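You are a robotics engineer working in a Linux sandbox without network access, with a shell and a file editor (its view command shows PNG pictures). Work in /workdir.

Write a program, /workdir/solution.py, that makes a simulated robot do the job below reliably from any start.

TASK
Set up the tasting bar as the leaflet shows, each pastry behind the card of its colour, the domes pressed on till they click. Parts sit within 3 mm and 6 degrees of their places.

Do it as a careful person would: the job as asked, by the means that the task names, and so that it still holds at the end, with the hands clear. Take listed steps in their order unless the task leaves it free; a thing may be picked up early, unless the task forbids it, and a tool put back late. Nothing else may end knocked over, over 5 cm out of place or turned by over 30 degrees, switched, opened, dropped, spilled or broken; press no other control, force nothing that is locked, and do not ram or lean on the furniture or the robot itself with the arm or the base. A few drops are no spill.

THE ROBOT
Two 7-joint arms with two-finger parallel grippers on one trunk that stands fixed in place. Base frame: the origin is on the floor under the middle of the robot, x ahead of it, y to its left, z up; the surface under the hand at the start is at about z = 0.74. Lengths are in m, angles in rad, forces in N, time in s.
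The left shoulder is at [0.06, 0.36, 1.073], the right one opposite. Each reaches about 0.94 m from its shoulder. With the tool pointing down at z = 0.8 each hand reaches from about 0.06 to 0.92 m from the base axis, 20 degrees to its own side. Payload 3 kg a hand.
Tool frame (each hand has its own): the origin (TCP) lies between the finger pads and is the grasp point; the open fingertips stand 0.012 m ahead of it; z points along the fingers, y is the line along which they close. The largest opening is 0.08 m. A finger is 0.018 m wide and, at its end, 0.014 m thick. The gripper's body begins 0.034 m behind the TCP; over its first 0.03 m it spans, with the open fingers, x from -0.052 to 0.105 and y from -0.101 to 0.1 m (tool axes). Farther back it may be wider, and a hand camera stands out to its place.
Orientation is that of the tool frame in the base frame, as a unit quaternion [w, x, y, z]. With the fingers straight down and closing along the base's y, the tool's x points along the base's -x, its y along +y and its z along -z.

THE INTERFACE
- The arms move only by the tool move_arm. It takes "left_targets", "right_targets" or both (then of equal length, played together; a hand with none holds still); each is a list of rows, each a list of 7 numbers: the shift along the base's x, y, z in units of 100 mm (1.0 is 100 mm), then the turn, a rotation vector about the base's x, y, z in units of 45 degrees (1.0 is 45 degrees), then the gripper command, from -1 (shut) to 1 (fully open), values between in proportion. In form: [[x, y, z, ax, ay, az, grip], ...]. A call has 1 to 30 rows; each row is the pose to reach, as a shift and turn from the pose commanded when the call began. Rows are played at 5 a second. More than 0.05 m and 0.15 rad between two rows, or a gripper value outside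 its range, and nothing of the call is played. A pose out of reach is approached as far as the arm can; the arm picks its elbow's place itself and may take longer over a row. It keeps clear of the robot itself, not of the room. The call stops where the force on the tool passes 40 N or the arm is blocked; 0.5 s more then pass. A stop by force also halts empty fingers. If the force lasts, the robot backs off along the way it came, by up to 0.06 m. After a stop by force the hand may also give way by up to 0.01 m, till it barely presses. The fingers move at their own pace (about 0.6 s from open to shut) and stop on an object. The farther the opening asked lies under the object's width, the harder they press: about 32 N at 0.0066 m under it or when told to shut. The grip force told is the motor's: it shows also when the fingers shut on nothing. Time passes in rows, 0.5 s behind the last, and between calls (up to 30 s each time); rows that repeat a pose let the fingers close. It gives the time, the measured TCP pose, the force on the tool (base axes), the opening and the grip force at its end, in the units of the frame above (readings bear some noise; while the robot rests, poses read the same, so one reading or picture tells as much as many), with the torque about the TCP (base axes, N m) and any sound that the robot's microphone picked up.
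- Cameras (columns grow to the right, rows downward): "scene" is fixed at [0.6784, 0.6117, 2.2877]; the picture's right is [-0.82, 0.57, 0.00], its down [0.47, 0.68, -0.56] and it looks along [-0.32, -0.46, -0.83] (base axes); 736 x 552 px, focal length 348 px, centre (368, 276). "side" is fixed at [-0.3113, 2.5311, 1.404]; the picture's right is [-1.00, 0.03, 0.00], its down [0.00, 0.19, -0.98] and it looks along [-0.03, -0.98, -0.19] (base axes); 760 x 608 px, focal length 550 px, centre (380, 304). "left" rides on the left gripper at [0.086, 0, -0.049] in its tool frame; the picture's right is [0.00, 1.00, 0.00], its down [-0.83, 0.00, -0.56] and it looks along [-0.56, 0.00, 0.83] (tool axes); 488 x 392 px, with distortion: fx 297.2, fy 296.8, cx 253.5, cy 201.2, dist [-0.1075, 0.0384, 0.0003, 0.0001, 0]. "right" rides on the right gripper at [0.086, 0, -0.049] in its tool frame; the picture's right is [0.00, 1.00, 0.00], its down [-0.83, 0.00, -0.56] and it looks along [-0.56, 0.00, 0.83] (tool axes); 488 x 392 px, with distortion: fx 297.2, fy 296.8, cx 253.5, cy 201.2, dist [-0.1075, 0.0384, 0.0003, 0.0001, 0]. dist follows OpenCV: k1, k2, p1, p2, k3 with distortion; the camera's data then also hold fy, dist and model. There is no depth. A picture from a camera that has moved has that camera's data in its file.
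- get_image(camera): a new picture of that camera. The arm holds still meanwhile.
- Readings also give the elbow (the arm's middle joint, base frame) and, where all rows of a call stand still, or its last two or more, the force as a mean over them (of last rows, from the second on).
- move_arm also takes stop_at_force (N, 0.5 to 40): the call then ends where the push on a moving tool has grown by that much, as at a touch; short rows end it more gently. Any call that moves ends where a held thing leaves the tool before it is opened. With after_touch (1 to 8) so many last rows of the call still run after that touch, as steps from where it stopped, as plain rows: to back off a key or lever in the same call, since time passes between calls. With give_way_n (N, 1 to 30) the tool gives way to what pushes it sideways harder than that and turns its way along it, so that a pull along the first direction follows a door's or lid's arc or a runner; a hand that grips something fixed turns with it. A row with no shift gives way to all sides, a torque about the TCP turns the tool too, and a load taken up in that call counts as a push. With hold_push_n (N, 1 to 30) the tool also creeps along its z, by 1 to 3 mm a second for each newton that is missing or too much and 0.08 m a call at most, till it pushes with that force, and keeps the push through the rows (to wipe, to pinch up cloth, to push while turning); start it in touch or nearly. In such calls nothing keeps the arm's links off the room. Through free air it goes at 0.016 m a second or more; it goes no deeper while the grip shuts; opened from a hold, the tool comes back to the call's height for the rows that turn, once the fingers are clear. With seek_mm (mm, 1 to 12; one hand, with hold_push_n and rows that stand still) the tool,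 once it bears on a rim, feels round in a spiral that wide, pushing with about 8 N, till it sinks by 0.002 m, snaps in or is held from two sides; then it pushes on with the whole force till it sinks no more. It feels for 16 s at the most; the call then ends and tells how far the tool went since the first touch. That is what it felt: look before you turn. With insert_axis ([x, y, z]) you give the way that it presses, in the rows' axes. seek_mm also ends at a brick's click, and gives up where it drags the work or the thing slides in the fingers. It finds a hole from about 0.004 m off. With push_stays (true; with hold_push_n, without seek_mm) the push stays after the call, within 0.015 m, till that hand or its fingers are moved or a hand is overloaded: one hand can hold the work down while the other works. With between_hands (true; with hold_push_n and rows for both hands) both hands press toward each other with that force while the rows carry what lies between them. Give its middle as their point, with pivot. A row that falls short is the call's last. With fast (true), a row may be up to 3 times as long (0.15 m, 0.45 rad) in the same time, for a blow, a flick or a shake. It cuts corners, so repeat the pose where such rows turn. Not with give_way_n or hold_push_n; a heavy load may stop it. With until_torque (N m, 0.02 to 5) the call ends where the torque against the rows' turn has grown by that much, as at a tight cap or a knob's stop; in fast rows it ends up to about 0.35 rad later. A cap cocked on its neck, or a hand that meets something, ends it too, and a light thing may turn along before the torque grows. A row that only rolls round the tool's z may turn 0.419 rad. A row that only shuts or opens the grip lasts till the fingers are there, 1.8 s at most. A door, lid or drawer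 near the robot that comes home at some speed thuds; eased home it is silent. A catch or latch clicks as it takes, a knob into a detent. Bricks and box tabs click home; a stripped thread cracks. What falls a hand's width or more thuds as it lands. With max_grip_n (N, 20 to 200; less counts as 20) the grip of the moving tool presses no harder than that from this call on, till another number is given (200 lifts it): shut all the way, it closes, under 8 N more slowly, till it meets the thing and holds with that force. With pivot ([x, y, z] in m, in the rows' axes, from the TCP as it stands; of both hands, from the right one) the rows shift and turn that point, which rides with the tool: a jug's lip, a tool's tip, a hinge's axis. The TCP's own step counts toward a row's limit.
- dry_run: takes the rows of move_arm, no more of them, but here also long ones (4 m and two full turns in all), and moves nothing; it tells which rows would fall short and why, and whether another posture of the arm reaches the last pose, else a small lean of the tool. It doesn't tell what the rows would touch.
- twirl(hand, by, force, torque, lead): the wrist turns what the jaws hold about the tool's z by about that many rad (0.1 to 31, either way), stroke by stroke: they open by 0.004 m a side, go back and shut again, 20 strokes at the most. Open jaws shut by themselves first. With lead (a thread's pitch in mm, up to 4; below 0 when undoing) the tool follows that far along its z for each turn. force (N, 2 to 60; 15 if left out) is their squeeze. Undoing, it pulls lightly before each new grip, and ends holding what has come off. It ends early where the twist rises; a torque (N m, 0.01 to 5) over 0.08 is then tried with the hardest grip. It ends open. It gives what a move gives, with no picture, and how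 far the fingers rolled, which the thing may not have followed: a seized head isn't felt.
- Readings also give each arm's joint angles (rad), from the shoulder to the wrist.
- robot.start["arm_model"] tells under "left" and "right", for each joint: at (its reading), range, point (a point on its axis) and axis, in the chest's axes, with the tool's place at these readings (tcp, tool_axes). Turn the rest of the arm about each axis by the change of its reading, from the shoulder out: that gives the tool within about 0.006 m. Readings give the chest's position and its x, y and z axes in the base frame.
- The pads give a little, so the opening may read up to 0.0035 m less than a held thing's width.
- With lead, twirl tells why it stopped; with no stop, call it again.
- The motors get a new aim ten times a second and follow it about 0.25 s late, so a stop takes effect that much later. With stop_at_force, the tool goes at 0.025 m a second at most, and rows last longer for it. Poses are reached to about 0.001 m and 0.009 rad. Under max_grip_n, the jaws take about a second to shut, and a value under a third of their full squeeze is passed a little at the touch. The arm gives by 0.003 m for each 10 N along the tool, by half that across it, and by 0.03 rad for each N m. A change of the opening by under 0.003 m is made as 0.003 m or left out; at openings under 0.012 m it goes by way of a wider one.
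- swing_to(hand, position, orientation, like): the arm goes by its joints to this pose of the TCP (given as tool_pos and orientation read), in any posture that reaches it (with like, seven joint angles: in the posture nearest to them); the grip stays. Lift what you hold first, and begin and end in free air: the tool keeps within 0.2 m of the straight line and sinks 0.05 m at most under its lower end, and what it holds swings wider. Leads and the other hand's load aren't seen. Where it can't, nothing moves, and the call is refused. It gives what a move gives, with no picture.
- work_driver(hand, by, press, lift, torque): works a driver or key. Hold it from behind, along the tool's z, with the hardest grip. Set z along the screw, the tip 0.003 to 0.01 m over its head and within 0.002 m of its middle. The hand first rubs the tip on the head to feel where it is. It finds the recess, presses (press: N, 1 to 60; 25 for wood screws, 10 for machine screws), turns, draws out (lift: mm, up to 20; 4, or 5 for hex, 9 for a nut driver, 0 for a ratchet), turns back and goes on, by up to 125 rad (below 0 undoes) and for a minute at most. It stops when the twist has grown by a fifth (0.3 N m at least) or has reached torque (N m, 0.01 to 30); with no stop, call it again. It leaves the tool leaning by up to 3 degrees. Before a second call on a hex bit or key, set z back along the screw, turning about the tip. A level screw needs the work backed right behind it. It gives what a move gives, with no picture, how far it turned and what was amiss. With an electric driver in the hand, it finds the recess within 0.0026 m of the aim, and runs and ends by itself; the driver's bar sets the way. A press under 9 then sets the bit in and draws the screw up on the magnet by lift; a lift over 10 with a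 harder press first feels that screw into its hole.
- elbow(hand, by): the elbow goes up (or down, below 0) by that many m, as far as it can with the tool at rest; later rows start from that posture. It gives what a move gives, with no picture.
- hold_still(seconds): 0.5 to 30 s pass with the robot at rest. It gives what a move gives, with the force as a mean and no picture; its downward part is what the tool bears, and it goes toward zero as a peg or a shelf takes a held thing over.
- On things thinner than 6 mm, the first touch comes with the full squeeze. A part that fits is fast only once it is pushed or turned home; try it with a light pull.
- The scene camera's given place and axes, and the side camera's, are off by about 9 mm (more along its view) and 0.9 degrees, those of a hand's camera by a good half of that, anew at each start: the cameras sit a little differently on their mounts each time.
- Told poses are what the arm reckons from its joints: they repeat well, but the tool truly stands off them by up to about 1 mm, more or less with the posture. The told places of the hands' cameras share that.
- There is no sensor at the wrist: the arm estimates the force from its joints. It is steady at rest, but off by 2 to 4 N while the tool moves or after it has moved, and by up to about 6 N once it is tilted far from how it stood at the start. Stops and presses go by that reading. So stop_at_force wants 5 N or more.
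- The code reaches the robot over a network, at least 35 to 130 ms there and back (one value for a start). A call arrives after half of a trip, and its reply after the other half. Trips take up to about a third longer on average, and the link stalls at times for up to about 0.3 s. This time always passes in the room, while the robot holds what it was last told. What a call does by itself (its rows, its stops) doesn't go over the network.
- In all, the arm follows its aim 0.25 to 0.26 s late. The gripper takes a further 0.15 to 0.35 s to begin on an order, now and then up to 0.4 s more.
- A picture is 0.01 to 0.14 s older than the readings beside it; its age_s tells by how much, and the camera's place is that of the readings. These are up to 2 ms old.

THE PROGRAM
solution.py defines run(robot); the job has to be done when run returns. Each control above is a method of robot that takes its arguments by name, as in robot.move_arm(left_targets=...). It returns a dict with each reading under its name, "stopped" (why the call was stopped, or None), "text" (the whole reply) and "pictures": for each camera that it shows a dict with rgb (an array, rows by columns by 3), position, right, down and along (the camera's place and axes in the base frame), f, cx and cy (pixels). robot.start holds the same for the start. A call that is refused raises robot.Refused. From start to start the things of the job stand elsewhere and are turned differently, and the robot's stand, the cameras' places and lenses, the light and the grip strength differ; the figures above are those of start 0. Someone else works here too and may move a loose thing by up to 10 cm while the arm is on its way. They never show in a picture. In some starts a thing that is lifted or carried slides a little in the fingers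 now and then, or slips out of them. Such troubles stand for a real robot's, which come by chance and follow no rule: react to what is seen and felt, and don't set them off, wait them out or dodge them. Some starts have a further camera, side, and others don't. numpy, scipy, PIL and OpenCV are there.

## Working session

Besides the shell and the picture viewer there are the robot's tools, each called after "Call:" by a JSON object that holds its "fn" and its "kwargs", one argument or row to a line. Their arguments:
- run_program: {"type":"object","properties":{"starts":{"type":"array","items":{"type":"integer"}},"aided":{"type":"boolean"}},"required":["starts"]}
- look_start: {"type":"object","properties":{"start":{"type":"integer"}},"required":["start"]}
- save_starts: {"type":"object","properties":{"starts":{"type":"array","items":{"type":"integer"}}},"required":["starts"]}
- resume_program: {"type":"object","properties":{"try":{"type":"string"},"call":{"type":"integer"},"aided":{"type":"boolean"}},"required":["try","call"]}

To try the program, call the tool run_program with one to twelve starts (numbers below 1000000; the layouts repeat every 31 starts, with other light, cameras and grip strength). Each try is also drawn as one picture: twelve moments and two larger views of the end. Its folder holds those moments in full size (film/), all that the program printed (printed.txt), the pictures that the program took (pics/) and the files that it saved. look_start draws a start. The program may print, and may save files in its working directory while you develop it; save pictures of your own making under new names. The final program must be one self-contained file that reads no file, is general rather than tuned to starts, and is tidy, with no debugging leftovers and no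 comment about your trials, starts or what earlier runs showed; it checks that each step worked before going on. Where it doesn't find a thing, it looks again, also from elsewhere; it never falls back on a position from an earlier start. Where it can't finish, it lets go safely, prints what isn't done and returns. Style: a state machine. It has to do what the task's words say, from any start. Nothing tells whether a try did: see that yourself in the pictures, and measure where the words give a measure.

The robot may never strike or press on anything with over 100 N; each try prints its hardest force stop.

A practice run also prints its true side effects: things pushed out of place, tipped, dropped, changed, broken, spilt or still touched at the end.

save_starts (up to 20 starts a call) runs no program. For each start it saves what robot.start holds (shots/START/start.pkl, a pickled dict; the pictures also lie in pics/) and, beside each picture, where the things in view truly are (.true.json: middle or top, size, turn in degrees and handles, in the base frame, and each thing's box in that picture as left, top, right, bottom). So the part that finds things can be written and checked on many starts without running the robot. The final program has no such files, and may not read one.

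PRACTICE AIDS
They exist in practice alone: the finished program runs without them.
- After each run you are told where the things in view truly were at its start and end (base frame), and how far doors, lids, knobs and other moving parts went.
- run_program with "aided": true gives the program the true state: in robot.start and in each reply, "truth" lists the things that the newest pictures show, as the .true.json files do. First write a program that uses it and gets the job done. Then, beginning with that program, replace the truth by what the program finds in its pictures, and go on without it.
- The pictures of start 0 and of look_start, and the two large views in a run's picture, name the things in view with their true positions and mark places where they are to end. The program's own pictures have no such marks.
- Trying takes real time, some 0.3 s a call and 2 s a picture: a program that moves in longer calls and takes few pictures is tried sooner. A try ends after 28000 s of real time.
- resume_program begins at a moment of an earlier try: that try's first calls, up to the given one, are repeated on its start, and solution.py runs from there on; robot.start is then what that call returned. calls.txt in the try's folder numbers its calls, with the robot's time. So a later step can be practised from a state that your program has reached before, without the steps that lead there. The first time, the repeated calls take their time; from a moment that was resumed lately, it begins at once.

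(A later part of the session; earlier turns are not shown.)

```bash
cd /workdir; cat dev/src/50_job*
```

```text
# ---------------------------------------------------------------- the job

# Survey poses of the left hand (x, y, z, yaw, pitch in degrees); the right hand takes their mirror images.
# The second round looks from elsewhere.
SURVEYS = (((0.42, 0.48, 1.12, 0, 15), (0.68, 0.42, 1.12, 0, 5), (0.66, 0.07, 1.12, 10, 5),
            (0.45, 0.08, 1.12, 0, 15), (0.63, 0.08, 1.03, -110, 10), (0.60, 0.0, 1.0, 45, 10)),
           ((0.40, 0.52, 1.04, 60, 10), (0.62, 0.56, 1.04, 70, 10), (0.70, 0.32, 1.04, -170, -10),
            (0.68, 0.12, 1.06, -60, 10), (0.42, 0.22, 1.02, -50, 10)))
MOST_TRIES, MOST_MISSES, MOST_NUDGES, MOST_SURVEYS = 9, 18, 5, 30
TOUCH, MOST_PRESS = 5.0, 33.0
SOFT_SINK = 0.004
CENTRED = 0.0013        # a pastry farther off the middle of its cup is nudged there


class State(Enum):
    SURVEY = auto()
    CHOOSE = auto()
    APPROACH = auto()
    GRASP = auto()
    CARRY = auto()
    AIM = auto()
    INSERT = auto()
    PRESS = auto()
    RELEASE = auto()
    CHECK = auto()
    CENTRE = auto()
    PUT_BACK = auto()
    FINISH = auto()
    DONE = auto()


class Job:
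    """The state machine: each state is the method of its name and returns the next state."""

    def __init__(self, robot):
        self.link = Link(robot)
        self.arms = [Arm(self.link, 'left'), Arm(self.link, 'right')]
        self.scene = Scene()
        self.surveys = 0
        self.rounds, self.views = 0, []     # survey rounds and their views since anything was last touched
        self.lost_at = None                 # where to look more closely in the next survey
        self.tries, self.nudges, self.failed_plans, self.given_up = Counter(), Counter(), [], set()
        self.doubted = set()                # seats at which the board seemed moved
        self.plan = self.arm = self.part = None
        self.seat = self.fallbacks = None   # where the part is taken, and where it can be put back
        self.held = None                    # its frame in the tool, while it is held
        self.held_share = None              # how well its outline fitted there at best
        self.board = None                   # the board as this hand's camera has it
        self.known_poses = {}               # tool poses that are known to have the part at a seat
        self.overview = None                # the part as seen from over it
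        self.goal = self.misses = self.spiral = None

    def run(self):
        state = State.SURVEY
        while state is not State.DONE:
            try:
                state = getattr(self, state.name.lower())()
            except self.link.robot.Refused as refusal:
                print('The robot refused:', refusal)
                state = State.DONE if state is State.FINISH else State.FINISH
        for seat in self.scene.seats:
            if not self.scene.is_filled(seat):
                print('Not done:', seat)

    # ---- helpers

    @property
    def grip(self):
        return self.plan.hold.grip

    def travel(self, arm, goal):
        """Takes the hand, with what it holds, to the goal by a clear way. Returns whether it got there."""
        load = (self.part, self.held) if self.held and arm is self.arm else ()
        route = find_route(arm, arm.pose, goal, self.scene.solids(), hand_body(arm.opening, *load))
        return bool(route) and arm.can_follow(route) and arm.move(*route)

    def park(self, arms):
        for arm in arms:
            is_parked = np.linalg.norm(arm.pose[:3] - arm.park[:3]) < 0.02 or self.travel(arm, arm.park)
            if not is_parked:
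                arm.rise(max(0.03, 0.98 - arm.pose[2]))
                is_parked = self.travel(arm, arm.park)
            if arm.twist > 0.15 if is_parked else arm.pose[2] > 0.95:
                arm.swing_home()

    def look_round(self, arm):
        """Views from the survey's poses and from round the place where a part was lost."""
        self.park(self.arms)
        arm.set_opening(FULL_OPENING)
        poses = [pose_at((x, y * arm.side, z), yaw * arm.side * DEG, pitch * DEG)
                 for x, y, z, yaw, pitch in SURVEYS[self.rounds % len(SURVEYS)]]
        if self.lost_at is not None and arm is self.arm:
            x, y = self.lost_at[:2] - arm.shoulder[:2]
            poses += [pose_at((*self.lost_at[:2], TABLE_Z + 0.2), math.atan2(y, x) + yaw * DEG, 10 * DEG) for yaw in (-60, 0, 60)]
        return [arm.look() for pose in poses if self.travel(arm, pose)]

    def find_board(self):
        """Finds the board and calibrates both cameras on it."""
        own_views = [[view for view in self.views if view.camera is arm.camera] for arm in self.arms]
        if not all(own_views):
            return
        for views in own_views:
            views[0].camera.correction[:3] = find_pads(views)
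            for view in views:
                view.update()
        coarse = spot_board(self.views)
        fits = [calibrate(views, coarse) for views in own_views] if coarse else []
        if fits and min(fit.share for fit in fits) > 0.3:
            a, b = (fit.frame for fit in fits)
            self.scene.board = upright((*(a.origin + b.origin)[:2] / 2, TABLE_Z), a.yaw + wrap(b.yaw - a.yaw) / 2)

    def adopt(self, plan):
        """Makes this the present plan, if there is one."""
        if plan:
            self.plan, self.arm, self.part, self.seat = plan, plan.arm, plan.part, plan.seat
        return bool(plan)

    def go_over_part(self):
        """Takes the other hand away and this one, open, over the part. Returns whether it got there."""
        arm = self.arm
        self.rounds, self.views = 0, []
        self.park(other for other in self.arms if other is not arm or arm.twist > 0.45)
        if arm.asked_opening != self.grip.opening:
            arm.set_opening(self.grip.opening)
        return self.travel(arm, raised(self.plan.pick, LOOK_HEIGHT))

    def fail(self, what):
        """Counts a failed try on the present part."""
        print(f'{self.part}: {what}')
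        self.tries[self.part] += 1
        self.failed_plans.append(self.plan)

    def lose(self, what):
        """Backs off and has the part looked for."""
        self.fail(what)
        if self.part.frame:
            self.scene.mistaken.append((self.part, self.part.middle(self.part.frame)))
        self.held = self.part.frame = self.part.seat = None
        self.lost_at = self.arm.pose[:3]
        self.arm.rise(max(0.05, TABLE_Z + self.part.height + 0.1 - self.arm.pose[2]))
        return State.SURVEY

    def aim_hand(self, frame):
        """Notes that the part stands at this frame and sets the goal so that the planned hold fits it."""
        hold, pick = self.plan.hold.frame, self.plan.pick
        planned = tool_frame(pick) @ hold
        self.part.frame = self.part.like(frame, planned)
        self.goal = tool_pose(self.part.frame @ hold.inverse(), pick[3])

    def close_on_part(self):
        arm, part = self.arm, self.part
        if part.is_soft:
            snug = self.grip.width - 0.0006 * min(self.tries[part], 3)
            arm.set_opening(self.grip.width + 0.004, max_grip_n=part.grip_force)
            arm.cradle([snug - 0.0013] * 2 + [snug] * 2, SOFT_SINK)
        else:
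            arm.set_opening(0.0, max_grip_n=part.grip_force)
        pose = arm.pose
        self.held = tool_frame(pose_at(pose, self.goal[3], pose[4], self.goal[5])).inverse() @ part.frame
        self.held.origin[1], self.held_share = self.plan.hold.frame.origin[1], SURE_SHARE

    def feels_part(self):
        return self.arm.opening > 0.0015 and self.arm.squeeze > 0.8

    def watch_part(self):
        """Looks at the held part and notes if it has slid. Returns the view, or None if the part is gone."""
        arm, part = self.arm, self.part
        view = arm.look()
        fit = measure_held(view, part, self.held, self.held_share)
        is_seen = fit.share > 0.4 and part.solids(fit.frame)[0].distance(view.tool.origin) < 0.009
        if not (self.feels_part() or part.is_soft and is_seen):
            if part.is_soft:
                arm.set_opening(self.grip.width - 0.003)
            if not self.feels_part():
                return None
        self.held, self.held_share = view.tool.inverse() @ fit.frame, max(self.held_share, fit.share)
        return view

    def watch_board(self, view, load):
        """Notes where this view has the board at the seat. Returns False if the board seems to have been moved."""
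        scene, seat = self.scene, self.seat
        fit = scene.measure_board(view, self.board, seat, load)
        if fit.share < 0.35 or apart(fit.frame(seat.frame.origin), scene.board(seat.frame.origin)) > SEAT_TOLERANCE:
            return seat in self.doubted or fit.count < 10 and self.board is not scene.board
        if fit.count > 25:
            self.board = fit.frame
        return True

    def sees_pastry_shifted(self, view):
        """Whether the pastry that the held dome is to cover has left the middle of its cup."""
        pastry = next(part for part in self.scene.parts if part.seat in self.seat.needs)
        fit, offset = self.scene.find_in_seat(view, self.board, pastry, pastry.seat)
        is_shifted = fit.share > SURE_SHARE and np.linalg.norm(offset) > 1.7 * CENTRED and self.nudges[pastry] < MOST_NUDGES
        if is_shifted:
            pastry.offset = offset
        return is_shifted

    def has_clicked(self):
        return any('snap' in sound or 'click' in sound for sound in self.link.sounds)

    def set_down_here(self):
        """Lowers the held part until it touches something."""
        self.arm.lower(raised(self.arm.pose, TABLE_Z - self.part.lowest(self.arm.tool @ self.held)), TOUCH)
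        self.seat = Spot(self.arm.tool @ self.held)

    # ---- states

    def survey(self):
        """Looks over the whole table with both hands and finds the board, the leaflet and the parts."""
        scene = self.scene
        for arm in self.arms:
            self.views += self.look_round(arm)
        self.surveys, self.rounds, self.lost_at = self.surveys + 1, self.rounds + 1, None
        if scene.board:
            scene.find_board_again(self.views)
        else:
            self.find_board()
        if scene.board:
            scene.leaflet = find_leaflet(self.views) or scene.leaflet
            scene.review(self.views)
            scene.find_missing(self.views, everywhere=self.surveys > 1)
        if self.rounds < len(SURVEYS) and not all(part.frame for part in scene.parts):
            return State.SURVEY
        return State.CHOOSE if scene.board else State.FINISH

    def choose(self):
        """Picks the next part of the first unfinished step, with a hand and a grip for it."""
        scene = self.scene
        for part in scene.parts:
            if (isinstance(part, Pastry) and part.seat and not scene.is_covered(part.seat)
                    and np.linalg.norm(part.offset) > CENTRED and self.nudges[part] < MOST_NUDGES):
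                self.nudges[part] += 1
                if self.adopt(centring_plan(scene, self.arms, part)):
                    return State.CENTRE
        may_survey = not self.rounds and self.surveys < MOST_SURVEYS
        waiting = [seat for seat in scene.open_seats() if seat not in self.given_up]
        if not waiting:
            return State.SURVEY if may_survey else State.FINISH
        step = [seat for seat in waiting if seat.kind is waiting[0].kind]
        loose = [part for part in scene.parts if part.frame and not part.seat and self.tries[part] < MOST_TRIES]
        jobs = [(part, seat) for seat in step for part in loose if seat.takes(part)]
        plan = next_plan(scene, self.arms, jobs, self.failed_plans)
        if jobs and not plan:
            plan = clearing_plan(scene, self.arms, jobs, [part for part in loose if part.stands_free], self.failed_plans)
        if self.adopt(plan):
            self.tries[self.part] += isinstance(self.seat, Spot)
            return State.APPROACH
        if may_survey:
            return State.SURVEY
        self.given_up.update(step)
        return State.CHOOSE

    def approach(self):
        """Goes over the part and looks where it is now."""
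        arm, part, scene = self.arm, self.part, self.scene
        if not self.go_over_part():
            self.fail('the hand did not get over it')
            return State.CHOOSE
        self.overview = arm.look()
        frame = part.frame if scene.is_hidden(part, self.overview) else scene.find_near(part, [self.overview], part.frame, 0.015)
        if frame is None:
            return self.lose('not where it was')
        if apart(frame.origin, part.frame.origin) > 0.005:
            self.tries[part] += 1
            part.frame = frame
            return State.CHOOSE
        self.aim_hand(frame)
        return State.GRASP

    def grasp(self):
        """Goes down round the part, looks at it once more, closes the fingers and lifts it."""
        arm, part, scene = self.arm, self.part, self.scene
        over = SOFT_SINK * part.is_soft
        arm.move(raised(self.goal, LOOK_HEIGHT - 0.005))
        if arm.lower(raised(self.goal, over), TOUCH) > 0.002:
            return self.lose('the hand met something on its way down')
        view = arm.look()
        self.fallbacks = scene.fallback_spots(part)
        if not scene.is_hidden(part, view):
            fit = scene.measure(part, [view], part.frame, may_turn=False, rise=0.0005)
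            if fit.share < 0.35 or apart(fit.frame.origin, part.frame.origin) > 0.005:
                return self.lose('not between the fingers')
            self.aim_hand(scene.measure(part, [self.overview, view], fit.frame, (6, 3, 2), may_turn=False, rise=0.001).frame)
        arm.move(raised(self.goal, over))
        if self.grip.tips == SKIM:
            arm.lower(raised(self.goal, -2 * SKIM), TOUCH, 0.001)
        self.close_on_part()
        if not part.is_soft and abs(arm.opening - self.grip.width) > 0.004:
            arm.set_opening(self.grip.opening)
            return self.lose('missed by the fingers')
        self.known_poses = {spot: [self.goal] for spot in self.fallbacks if apart(spot.frame.origin, part.frame.origin) < 0.006}
        self.known_poses[self.seat] = [self.plan.place]
        part.frame = None
        arm.rise(0.03, speed=0.05)
        return State.CARRY if self.watch_part() else self.lose('slipped out')

    def carry(self):
        """Takes the part over its place."""
        arm, part, scene = self.arm, self.part, self.scene
        options = stances(arm, part, self.held, self.seat.release_frame(scene.board), release_opening(self.grip), scene.solids())
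        options.sort(key=lambda stance: stance.cost + part.flip_cost * stance.flipped + travel_cost(arm.pose, stance.pose))
        self.board, self.misses, self.spiral = scene.board, 0, 0
        for pose in [stance.pose for stance in options[:6]] + self.known_poses.get(self.seat, []):
            if self.travel(arm, raised(pose, LOOK_HEIGHT)):
                return State.AIM
            if not self.watch_part():
                return self.lose('slipped out')
        self.fail('no way to its place')
        return State.PUT_BACK

    def aim(self):
        """Measures the part in the fingers and the board, and brings the part close over its place."""
        arm, part, seat = self.arm, self.part, self.seat
        for is_close in (False, True)[self.misses > 0:]:
            view = self.watch_part()
            if not view:
                return self.lose('slipped out')
            now = arm.tool @ self.held
            if isinstance(seat, Seat) and not self.watch_board(view, part.solids(now)):
                self.doubted.add(seat)
                self.fail('the board is not where it was')
                return State.PUT_BACK
            if isinstance(seat, Seat) and isinstance(part, Dome) and not is_close and self.sees_pastry_shifted(view):
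                self.fail('the pastry has shifted')
                return State.PUT_BACK
            board = self.board
            if isinstance(seat, Seat) and isinstance(part, (Pastry, Dome)):
                board = self.scene.centre_on_cup(view.without(part.solids(now) * part.is_soft), board, seat)
            self.goal = tool_pose(part.like(seat.release_frame(board), now) @ self.held.inverse(), arm.yaw)
            if not is_close:
                arm.move(raised(self.goal, arm.pose[2] - self.goal[2] - 0.003))
                arm.lower(raised(self.goal, seat.depth + 0.012), TOUCH + 1)
        return State.INSERT

    def insert(self):
        """Lowers the part into its place; after each landing on the rim, at the next point of a small spiral."""
        arm, part, seat = self.arm, self.part, self.seat
        angle, radius = 2.4 * self.spiral, 0.0006 * self.spiral ** 0.6
        goal = self.goal + [radius * math.cos(angle), radius * math.sin(angle), 0, 0, 0, 0]
        self.link.sounds.clear()
        arm.lower(raised(goal, seat.depth + 0.004), TOUCH + 1)
        beyond = 0.0 if part.is_soft else 0.02      # all but a soft part are lowered until they touch
        left = arm.lower(raised(goal, -beyond), TOUCH + 1, 0.002 if seat.depth else 0.001) - beyond
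        if not part.is_soft and not self.feels_part():
            return self.lose('slipped out')
        is_dome = isinstance(part, Dome) and isinstance(seat, Seat)
        if not seat.depth or left < 0.45 * seat.depth or is_dome and self.has_clicked():
            return State.PRESS if is_dome else State.RELEASE
        self.misses, self.spiral, self.held_share = self.misses + 1, self.spiral + 1, SURE_SHARE
        if left > seat.depth + 0.002:       # it touched early, so it has slid down in the fingers
            self.spiral = 0
        if left > seat.depth - 0.002:       # it stands on the rim, which tells how high it sits in the fingers
            self.held = arm.tool.inverse() @ Frame((seat.depth - left) * UP) @ arm.tool @ self.held
        arm.rise(seat.depth + 0.006)
        if self.misses < MOST_MISSES:
            return State.AIM
        self.fail('does not go in')
        arm.rise(0.03)
        return State.PUT_BACK

    def press(self):
        """Presses the dome down until it clicks. If the hand leans or it won't click, leaves it for a new grip."""
        arm = self.arm
        for _ in range(24 if abs(self.goal[4]) < 24 * DEG else 0):
            if self.has_clicked() or arm.push > MOST_PRESS:
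                break
            arm.nudge(-0.0015 * UP)
        arm.nudge(0.0003 * max(0.0, arm.push - 2) * UP)
        if not self.has_clicked():
            self.fail('has not clicked')
            self.seat = Spot(self.seat.release_frame(self.board))
        return State.RELEASE

    def release(self):
        """Opens the fingers and takes the hand up."""
        self.arm.set_opening(release_opening(self.grip))
        self.held = None
        self.arm.rise(LOOK_HEIGHT)
        return State.CHECK

    def check(self):
        """Looks whether the part stands where it was to go."""
        part, seat, scene = self.part, self.seat, self.scene
        view = self.arm.look()
        if isinstance(seat, Spot):
            part.frame = scene.find_near(part, [view], seat.frame, 0.015)
            if not part.frame:
                return self.lose('did not stay where it was set down')
            part.is_askew = part.frame.tilt > LEVEL
            return State.CHOOSE if seat is self.plan.seat else State.SURVEY
        self.watch_board(view, part.solids(self.board @ seat.frame))
        fit, offset = scene.find_in_seat(view, self.board, part, seat)
        if fit.share < 0.35 or np.linalg.norm(offset) > SEAT_TOLERANCE + part.play:
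            return self.lose('is not in its place')
        scene.put(part, seat, offset)
        return State.CHOOSE

    def centre(self):
        """Nudges a pastry to the middle of its cup: the fingers close there until both just touch it."""
        arm, part, seat, scene = self.arm, self.part, self.seat, self.scene
        if not self.go_over_part():
            return State.CHOOSE
        view, self.board = arm.look().without(part.solids(Frame(part.offset) @ part.frame)), scene.board
        if not self.watch_board(view, []):
            self.doubted.add(seat)
            return State.SURVEY
        self.aim_hand(scene.centre_on_cup(view, self.board, seat) @ seat.frame)
        arm.move(raised(self.goal, 0.02))
        if arm.lower(self.goal, TOUCH, 0.002) < 0.003:
            arm.set_opening(self.grip.width, max_grip_n=part.grip_force)
        return State.RELEASE

    def put_back(self):
        """Chooses where to set down a part that can't be brought to its place."""
        if self.fallbacks:
            self.seat = self.fallbacks.pop(0)
            return State.CARRY
        self.set_down_here()
        return State.RELEASE

    def finish(self):
        """Sets down what is still held and takes both hands away."""
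        if self.held:
            self.set_down_here()
            self.release()
        self.park(self.arms)
        return State.DONE


def run(robot):
    Job(robot).run()
```

```bash
cd /workdir; cat dev/src/30_scene*
```

```text
# ---------------------------------------------------------------- where everything is

Holder = namedtuple('Holder', 'kind margin half_width height')
HOLDERS = (Holder(Pastry, 0.045, 0.036, 0.009), Holder(Card, 0.045, 0.016, 0.023), Holder(Rod, 0.022, 0.018, 0.025))
LEAST_MERIT, SURE_SHARE = 0.3, 0.7
SEAT_TOLERANCE = 0.004
LEDGES = corners((-0.186, 0.186), (-0.046, 0.046), [BOARD_TOP])
LEVEL = 5 * DEG         # a part that leans more than this is not standing


class Scene:
    """What is known about the things on the table."""

    def __init__(self):
        self.board = self.leaflet = None
        self.holders = {}
        self.seats = list_seats()
        self.parts = ([Sign(), Pot()] + [Cup() for _ in WELL_X] + [Pastry(flavour) for flavour in FLAVOURS]
                      + [Dome() for _ in WELL_X] + [Rod() for _ in HOLE_X] + [Card(flavour) for flavour in FLAVOURS])
        self.trodden = []       # places where things have stood, which are surely on the table
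        self.mistaken = []      # (part, its middle) where the hand did not find it

    # ---- the board

    def move_board(self, frame):
        self.board = frame
        for part in self.parts:
            if part.seat:
                self.put(part, part.seat, part.offset)

    def put(self, part, seat, offset):
        part.seat, part.frame, part.offset = seat, self.board @ seat.frame, offset

    def is_filled(self, seat):
        return any(part.seat is seat for part in self.parts)

    def is_covered(self, seat):
        return any(seat in part.seat.needs for part in self.parts if part.seat)

    def below(self, part):
        """The seats that such a part is put on top of."""
        return {seat for own in self.seats if own.takes(part) for need in own.needs for seat in (need, *need.needs)}

    def open_seats(self):
        return [seat for seat in self.seats if not self.is_filled(seat) and all(map(self.is_filled, seat.needs))]

    def on_board(self, place):
        return bool(np.all(np.abs(self.board.local(place)[:2]) < BOARD_HALF))

    def measure_board(self, view, board, seat, load):
        """Fits the board to one view, most exactly at this seat; the load's solids hide a part of it."""
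        view = view.without([*load, *self.part_solids()])
        return fit_body([view], board_outline, board, (0.002, 0.002, 0, 0, 0, 0.004), about=board @ seat.frame)

    def centre_on_cup(self, view, board, seat):
        """The board shifted so that this seat lies in the middle of its cup, which has some play in its well."""
        nominal = upright(board((*seat.frame.origin[:2], Cup.seated_at)))
        fit = fit_body([view], Cup.rim_outline, nominal, (0.001, 0.001, 0, 0, 0, 0), (6, 3, 2))
        shift = fit.frame.origin - nominal.origin
        return Frame(shift) @ board if fit.share > 0.45 and fit.count > 25 and np.linalg.norm(shift) < 0.0025 else board

    def find_in_seat(self, view, board, part, seat):
        """The fit of a part in its seat, and how far it is off the middle; for a pastry, off the middle of its cup."""
        fit = self.measure(part, [view], board @ seat.frame)
        if isinstance(part, Pastry):
            board = self.centre_on_cup(view.without(part.solids(fit.frame)), board, seat)
        return fit, fit.frame.origin - board(seat.frame.origin)

    def find_board_again(self, views):
        views = [view.without(self.part_solids()) for view in views]
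        guesses = [self.board] + [like(found, self.board) for found in [spot_board(views)] if found]
        fits = [fit_body(views, board_outline, guess, (0.01, 0.01, 0, 0, 0, 0.05), (6, 3, 2)) for guess in guesses]
        self.move_board(max(fits, key=lambda fit: fit.count).frame)

    # ---- what is in the way

    def furniture(self):
        """The board, the leaflet with its stand, and the tray, rack and stand that the parts are laid out in."""
        solids = [Solid(self.board, BOARD_HALF, 0.0, 0.0, BOARD_TOP), *self.holders.values()] if self.board else []
        if self.leaflet:
            sheet = self.leaflet.moved((0, 0, 0.004, -LEAFLET_LEAN, 0, 0)).moved((0, 0.05, 0, 0, 0, 0))
            solids.append(Solid(sheet, (LEAFLET_HALF, 0.05), 0.002, 0.0, LEAFLET_LENGTH))
        return solids

    def part_solids(self, but=None):
        return [solid for part in self.parts if part.frame and part is not but for solid in part.solids(part.frame)]

    def solids(self, but=None):
        return self.furniture() + self.part_solids(but)

    def lacking(self, parts):
        """The scene as it would be without these parts."""
        scene = copy.copy(self)
        scene.parts = [part for part in self.parts if part not in parts]
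        return scene

    def note_holders(self):
        """Infers each holder from the parts that stand in it."""
        for holder in HOLDERS:
            places = [part.frame.origin for part in self.parts if isinstance(part, holder.kind) and part.frame
                      and abs(part.frame.origin[2] - TABLE_Z - part.stands_at) < 0.001]
            old = self.holders.get(holder)
            if len(places) > 1 and (old is None or old.distance(np.array(places)).max() > 0):
                a, b = max(itertools.combinations(places, 2), key=lambda pair: apart(*pair))
                frame = upright((*(a + b)[:2] / 2, TABLE_Z), math.atan2(b[1] - a[1], b[0] - a[0]))
                self.holders[holder] = Solid(frame, (apart(a, b) / 2 + holder.margin, holder.half_width), 0.0, 0.0, holder.height)

    def fallback_spots(self, part):
        """Where the part can be put back: where it is now, or elsewhere on the table."""
        home = [Spot(part.frame, part.sunk * is_sunk(part.frame))]
        others = self.free_spots(part, part.rests_near(part.frame)[0], 3)[:6]
        return others + home if part.is_askew or self.on_board(part.frame.origin) else home + others

    def free_spots(self, part, rest, count=8):
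        """Spots for this rest on the table, among the places where things have stood, as far from all else as can be.

        A small part may also go on a corner of the board, where a leaning hand has room below it.
        """
        hull = cv2.convexHull(np.array(self.trodden, np.float32)[:, :2].copy())
        grid = np.array([p for p in corners(np.arange(*WORK_X, 0.02), np.arange(*WORK_Y, 0.02), [TABLE_Z])
                         if cv2.pointPolygonTest(hull, (p[0], p[1]), False) > 0 and apart(p, (0, 0)) < 0.75])
        size, others = max(part.extent(rest)[:2]), self.part_solids(but=part)
        room = np.min([solid.distance(grid + 0.008 * UP) for solid in self.furniture() + others], axis=0) - size
        places = []
        while len(places) < count and room.max() > 0.035:
            best = grid[np.argmax(room)]
            places.append((Frame(best), 100 * max(0.0, 0.13 - room.max())))
            room[np.linalg.norm(grid - best, axis=1) < 0.07] = 0.0
        places += [(self.board @ Frame(ledge), 8.0) for ledge in LEDGES
                   if size < 0.026 and all(solid.distance(self.board(ledge + 0.01 * UP)) > size for solid in others)]
        yaws = np.arange(4) * 90 * DEG if rest.turn in (TOP_AHEAD, FACE_UP) else np.arange(4 if part.yaw_step else 1) * 45 * DEG
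        return [Spot(place @ upright((0, 0, 0), yaw) @ part.resting(rest), cost=cost) for place, cost in places for yaw in yaws]

    # ---- finding parts

    def clear_of(self, view, part, frame):
        """The view without the other things that stand between the camera and a part at this frame."""
        points = np.unique(np.vstack([solid.hull for solid in part.solids(frame)]), axis=0)
        rays = points[:, None] + unit(view.place - points)[:, None] * np.arange(0, 0.12, 0.006)[:, None]
        low, high = rays.min(axis=(0, 1)), rays.max(axis=(0, 1))
        others = self.lacking([other for other in self.parts if isinstance(other, Dome) or other.seat in self.below(part)])
        gaps = {solid: solid.distance(rays) for solid in others.solids(but=part)
                if np.all(solid.bounds[0] < high) and np.all(solid.bounds[1] > low)}
        return view.without([solid for solid, gap in gaps.items() if np.any(gap[gap[:, 0] > 0.002] < 0)])

    def measure(self, part, views, frame, reaches=(8, 4, 2), may_turn=True, rise=0.0, lean=0.0):
        """Fits a part near this frame to the nearest views that show it, with this slack in height and lean."""
        line = frame(corners(np.array([0, -0.7, 0.7]) * part.half[0], [0], [0.6 * part.height]))
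        near = sorted((view for view in views if view.inside(view.project(line)).any()),
                      key=lambda view: np.linalg.norm(view.place - line[0]))
        near = [self.clear_of(view, part, frame) for view in near[:4]]
        if not near:
            return Fit(frame, 0.0, 0, 0)
        slack = (0.01, 0.01, rise, lean, lean, may_turn * (10 * DEG if frame.tilt > 45 * DEG else part.yaw_step))
        shape = part.sunk_outline if is_sunk(frame) else part.lying_outline if frame.tilt > 45 * DEG else part.outline
        fit = fit_body(near, shape, frame, slack, reaches, Frame(part.middle(frame)))
        starts = [fit.frame @ Frame((shift, 0, 0)) for shift in part.probes if fit.share > LEAST_MERIT]
        return max([fit] + [fit_body(near, shape, start, slack, (3, 2), Frame(part.middle(start))) for start in starts],
                   key=lambda fit: fit.count)

    def could_stand(self, part, frame):
        """Whether the part could be at this frame: not inside the board, and clear of the other known things."""
        if self.on_board(part.middle(frame)) and part.middle(frame)[2] < TABLE_Z + BOARD_TOP:
            return False
        if is_sunk(frame) and self.furniture()[0].distance(frame.origin) < 0 and not any(
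                apart(self.board(seat.frame.origin), frame.origin) < 0.012 for seat in self.seats):
            return False
        others = self.lacking([other for other in self.parts if other.seat in self.below(part)]).part_solids(but=part)
        if self.leaflet:
            others.append(Solid(self.leaflet.moved((0, 0.2, 0, 0, 0, 0)), (LEAFLET_HALF, 0.2), 0.0, 0.0, 1.0))
        return all(solid.distance(part.middle(frame)) > min(0.6 * part.radius + 0.002, 0.4 * part.height) for solid in others)

    def touches_others(self, part, frame):
        shell = load_balls(part, frame)
        return any(np.min(solid.distance(shell[:, :3]) - shell[:, 3]) < 0.002 for solid in self.solids(but=part))

    def is_borne(self, part, frame):
        """Whether a part at this frame reaches down to the table or touches something else."""
        height = part.lowest(frame) - TABLE_Z
        return -0.006 < height and (height < 0.005 or self.touches_others(part, frame))

    def candidates(self, part, views, level, window=None):
        """Where such parts may stand on this level: (merit, frame), best first."""
        found = []
        for score, frame in spot(views, part.patches(), level, window, 0.002, part.yaw_step, 0.15, 8):
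            if self.could_stand(part, frame) and (window or self.on_board(frame.origin) == (level > TABLE_Z + 0.012)):
                fit = self.measure(part, views, frame)
                if fit.count > 12:
                    trust = 1.0 if window else self.trust(part, views, frame)
                    found.append((fit.share * math.sqrt(score) * trust, like(fit.frame, FACING_ROBOT)))
        return sorted(found, key=lambda entry: -entry[0])

    def measure_fallen(self, part, views, frame):
        """Fits a part that rests about at this frame, either way up; flat, unless it fits clearly better leaning on something."""
        def doubt(found):
            is_flat, depth = abs(part.lowest(found) - part.lowest(frame)) < 1e-5, TABLE_Z - 0.001 - part.lowest(found)
            return 0.0 if is_flat else (0.08 if self.touches_others(part, found) else 0.2) + 40 * max(0.0, depth)

        def best_fit(start):
            middle = Frame(part.height / 2 * UP)
            props = [Frame(0.01 * UP) @ start @ middle.moved((0, 0, 0, lean, 0, 0)) @ middle.inverse() for lean in part.leans]
            fits = [self.measure(part, views, start, (12, 6, 3, 2))]
            fits += [self.measure(part, views, guess, (16, 12, 8, 4, 2), True, 0.01, 15 * DEG) for guess in [start] + props]
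            return max((fit._replace(share=fit.share - doubt(fit.frame)) for fit in fits), key=lambda fit: fit.share)

        ways_up = [best_fit(frame)]
        if len(part.rests) > 1 and ways_up[0].share > LEAST_MERIT:
            ways_up.append(best_fit(part.turned_over(ways_up[0].frame)))
        return max(ways_up, key=lambda fit: fit.share + mark_evidence(views, part.mark, fit.frame))

    def fallen_candidates(self, part, views):
        """Where such parts may lie or lean: (merit, frame)."""
        found, bare = [], [view.without(self.part_solids()) for view in views]
        for rest, height in itertools.product(part.rests, (0.0, 0.02, BOARD_TOP, 0.055)):
            yaw_step = part.yaw_step or (rest.turn == TOP_AHEAD) * 6 * DEG
            for _, place in spot(bare, part.resting_patches(rest), TABLE_Z + height, None, 0.003, yaw_step, 0.2, 4):
                frame, share, *_ = self.measure_fallen(part, views, place @ part.resting(rest))
                if share > 0.55 and self.is_borne(part, frame) and self.could_stand(part, frame):
                    found.append((share * colour_fill(bare, part, frame) * self.trust(part, views, frame), frame))
        return found

    def trust(self, part, views, frame):
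        """From 0 to 1: how little speaks against a part at this frame, far from where it was known to be."""
        place = part.middle(frame)
        doubts = sum(math.exp(-np.sum((old - place) ** 2) / 0.012 ** 2) for other, old in self.mistaken if str(other) == str(part))
        return on_table(views, upright((*place[:2], TABLE_Z))) * min(1.0, 1 + mark_evidence(views, part.mark, frame)) * 0.75 ** doubts

    def is_hidden(self, part, view):
        """Whether too little of a fallen part shows in this view to tell anything."""
        return part.is_askew and self.measure(part, [view], part.frame, (2,)).seen < 40

    def find_near(self, part, views, frame, reach):
        """The frame of the part if it stands within reach of this frame and on its level, else None."""
        fit = self.measure(part, views, frame)
        if fit.share > SURE_SHARE and fit.count > 25 and apart(fit.frame.origin, frame.origin) < 0.005:
            return fit.frame
        if frame.tilt > LEVEL:
            fit = self.measure(part, views, frame, (20, 12, 6, 3, 2))
            return fit.frame if fit.share > 0.5 and fit.count > 20 and apart(fit.frame.origin, frame.origin) < reach else None
        found = self.candidates(part, views, frame.origin[2], (frame.origin, reach + part.radius + max(part.half) + 0.02))
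        found = [(merit / (1 + apart(at.origin, frame.origin) / 0.05), at) for merit, at in found
                 if merit > LEAST_MERIT and apart(at.origin, frame.origin) < reach]
        return like(max(found, key=lambda entry: entry[0])[1], frame) if found else None

    def review(self, views):
        """Measures the known parts again and forgets those that are not there any more."""
        for part in self.parts:
            if part.seat and not self.is_covered(part.seat):
                fit = self.measure(part, views, part.frame, (4, 2))
                if fit.share < 0.25 or apart(fit.frame.origin, part.frame.origin) > 2 * SEAT_TOLERANCE:
                    part.seat = part.frame = None
            elif part.frame and not part.seat:
                part.frame = self.find_near(part, views, part.frame, 0.015)

    def find_missing(self, views, everywhere):
        """Looks for every part whose place isn't known: where such parts are laid out, or on every level."""
        for _, group in itertools.groupby([part for part in self.parts if not part.frame], key=str):
            group = list(group)
            first = group[0]
            heights = {first.stands_at: 1.0}
            if everywhere:
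                heights = dict.fromkeys([0.0, BOARD_TOP, first.seated_at + first.sunk] + [first.seated_at] * (first.name != 'dome'), 0.9) | heights
            found = [(merit * weight, frame) for height, weight in heights.items()
                     for merit, frame in self.candidates(first, views, TABLE_Z + height)]
            if everywhere:
                found += [(0.8 * merit, frame) for merit, frame in self.fallen_candidates(first, views)]
            for merit, frame in sorted(found, key=lambda entry: -entry[0]):
                if group and merit > LEAST_MERIT and self.could_stand(group[0], frame):
                    self.note_found(group.pop(0), frame)
        self.note_holders()

    def note_found(self, part, frame):
        part.frame = frame = upright(frame.origin, frame.yaw) if frame.tilt < LEVEL else frame
        part.is_askew = frame.tilt > LEVEL or is_sunk(frame) and self.on_board(frame.origin)
        self.trodden.append(part.middle(frame))
        for seat in self.open_seats():
            offset = frame.origin - self.board(seat.frame.origin)
            if seat.takes(part) and frame.tilt < LEVEL and abs(offset[2]) < 0.002 and apart(offset, (0, 0)) < SEAT_TOLERANCE + part.play:
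                self.put(part, seat, offset)


FACING_ROBOT = upright((0, 0, 0), -90 * DEG)


def is_sunk(frame):
    """Whether a part at this frame stands in a holder or in the board rather than on a level."""
    height = frame.origin[2] - TABLE_Z
    return frame.tilt < LEVEL and height > 0.006 and abs(height - BOARD_TOP) > 0.001


def colour_fill(views, part, frame):
    """From 0 to 1: how well the part's colour fills this frame in the nearest views; 0 if it is seen only once."""
    points = part.solids(frame)[-1].hull
    points = np.vstack([points.mean(axis=0) + scale * (points - points.mean(axis=0)) for scale in (0.3, 0.6, 0.8)])
    fills = []
    for view in sorted(views, key=lambda view: np.linalg.norm(view.place - frame.origin)):
        pixels = view.project(points)
        if len(fills) < 5 and view.sees(pixels).mean() > 0.4:
            fills.append(sample(part.has_colour(view).astype(np.float32), pixels[view.sees(pixels)]).mean())
    return float(np.clip(2 * np.mean(fills) - 0.8, 0, 1)) if len(fills) > 1 else 0.0


def mark_evidence(views, mark, frame):
    """How clearly the views show the mark of a part at this frame; below zero if they show that it isn't there."""
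    votes, weights = 0.0, 1e-9
    for view in views if mark else ():
        front = frame.moved((0, 0, 0, 0, 0, math.pi * (frame.local(view.place)[1] > 0)))
        eye, pixels = front.local(view.place), view.project(front(mark.points))
        if view.sees(pixels).all() and (not np.any(mark.normal) or unit(eye) @ mark.normal > 0.25):
            votes += (sample(mark.test(view).astype(np.float32), pixels).mean() - 0.35) / (eye @ eye)
            weights += 1 / (eye @ eye)
    return votes / weights


def on_table(views, frame):
    """From 0 to 1: how surely this place is seen from several sides with wood, not the floor, round it."""
    ring = frame(edge_ring((0, 0, 0), 0.06, 24, LIGHTER)[:, :3])
    votes = [sample(is_wood(view).astype(np.float32), pixels)[view.sees(pixels)]
             for view in views for pixels in [view.project(ring)]]
    sides = sum(len(vote) > 12 for vote in votes)
    return min(1.0, np.concatenate(votes).mean() / 0.65) * (1.0 if sides > 1 else 0.8) if sides else 0.0


def measure_held(view, part, held, least_share):
    """Fits a part in the fingers; it may have slid up or down since it was last seen at `held`.

    A flat part may also lean or be turned a little; that is believed if more than the least share fits.
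    """
    def fit(down):
        slack = (0.0003 if down else 0.0007, 0.0003, 0.0015 if down else 0.0, 0, DEG + 0.2 * part.yaw_step, 0.1 * part.yaw_step)
        return fit_body([view], part.held_outline, Frame(-down * UP) @ before, slack, (4, 2) if down else (7, 4, 2), about=level)

    before, level = view.tool @ held, upright(view.tool.origin, tool_pose(view.tool, 0.0)[3])
    stayed = fit(0.0)
    slid = max((fit(0.003 * steps) for steps in (-2, -1, 1, 2, 3, 4, 5, 6, 7, 8)), key=lambda fit: fit.share)
    if slid.share > max(0.6, stayed.share + 0.2) and slid.count > 20:
        return slid._replace(frame=Frame((slid.frame.origin - before.origin) * UP) @ before)
    return stayed if part.yaw_step and stayed.share > least_share else stayed._replace(frame=before)
```

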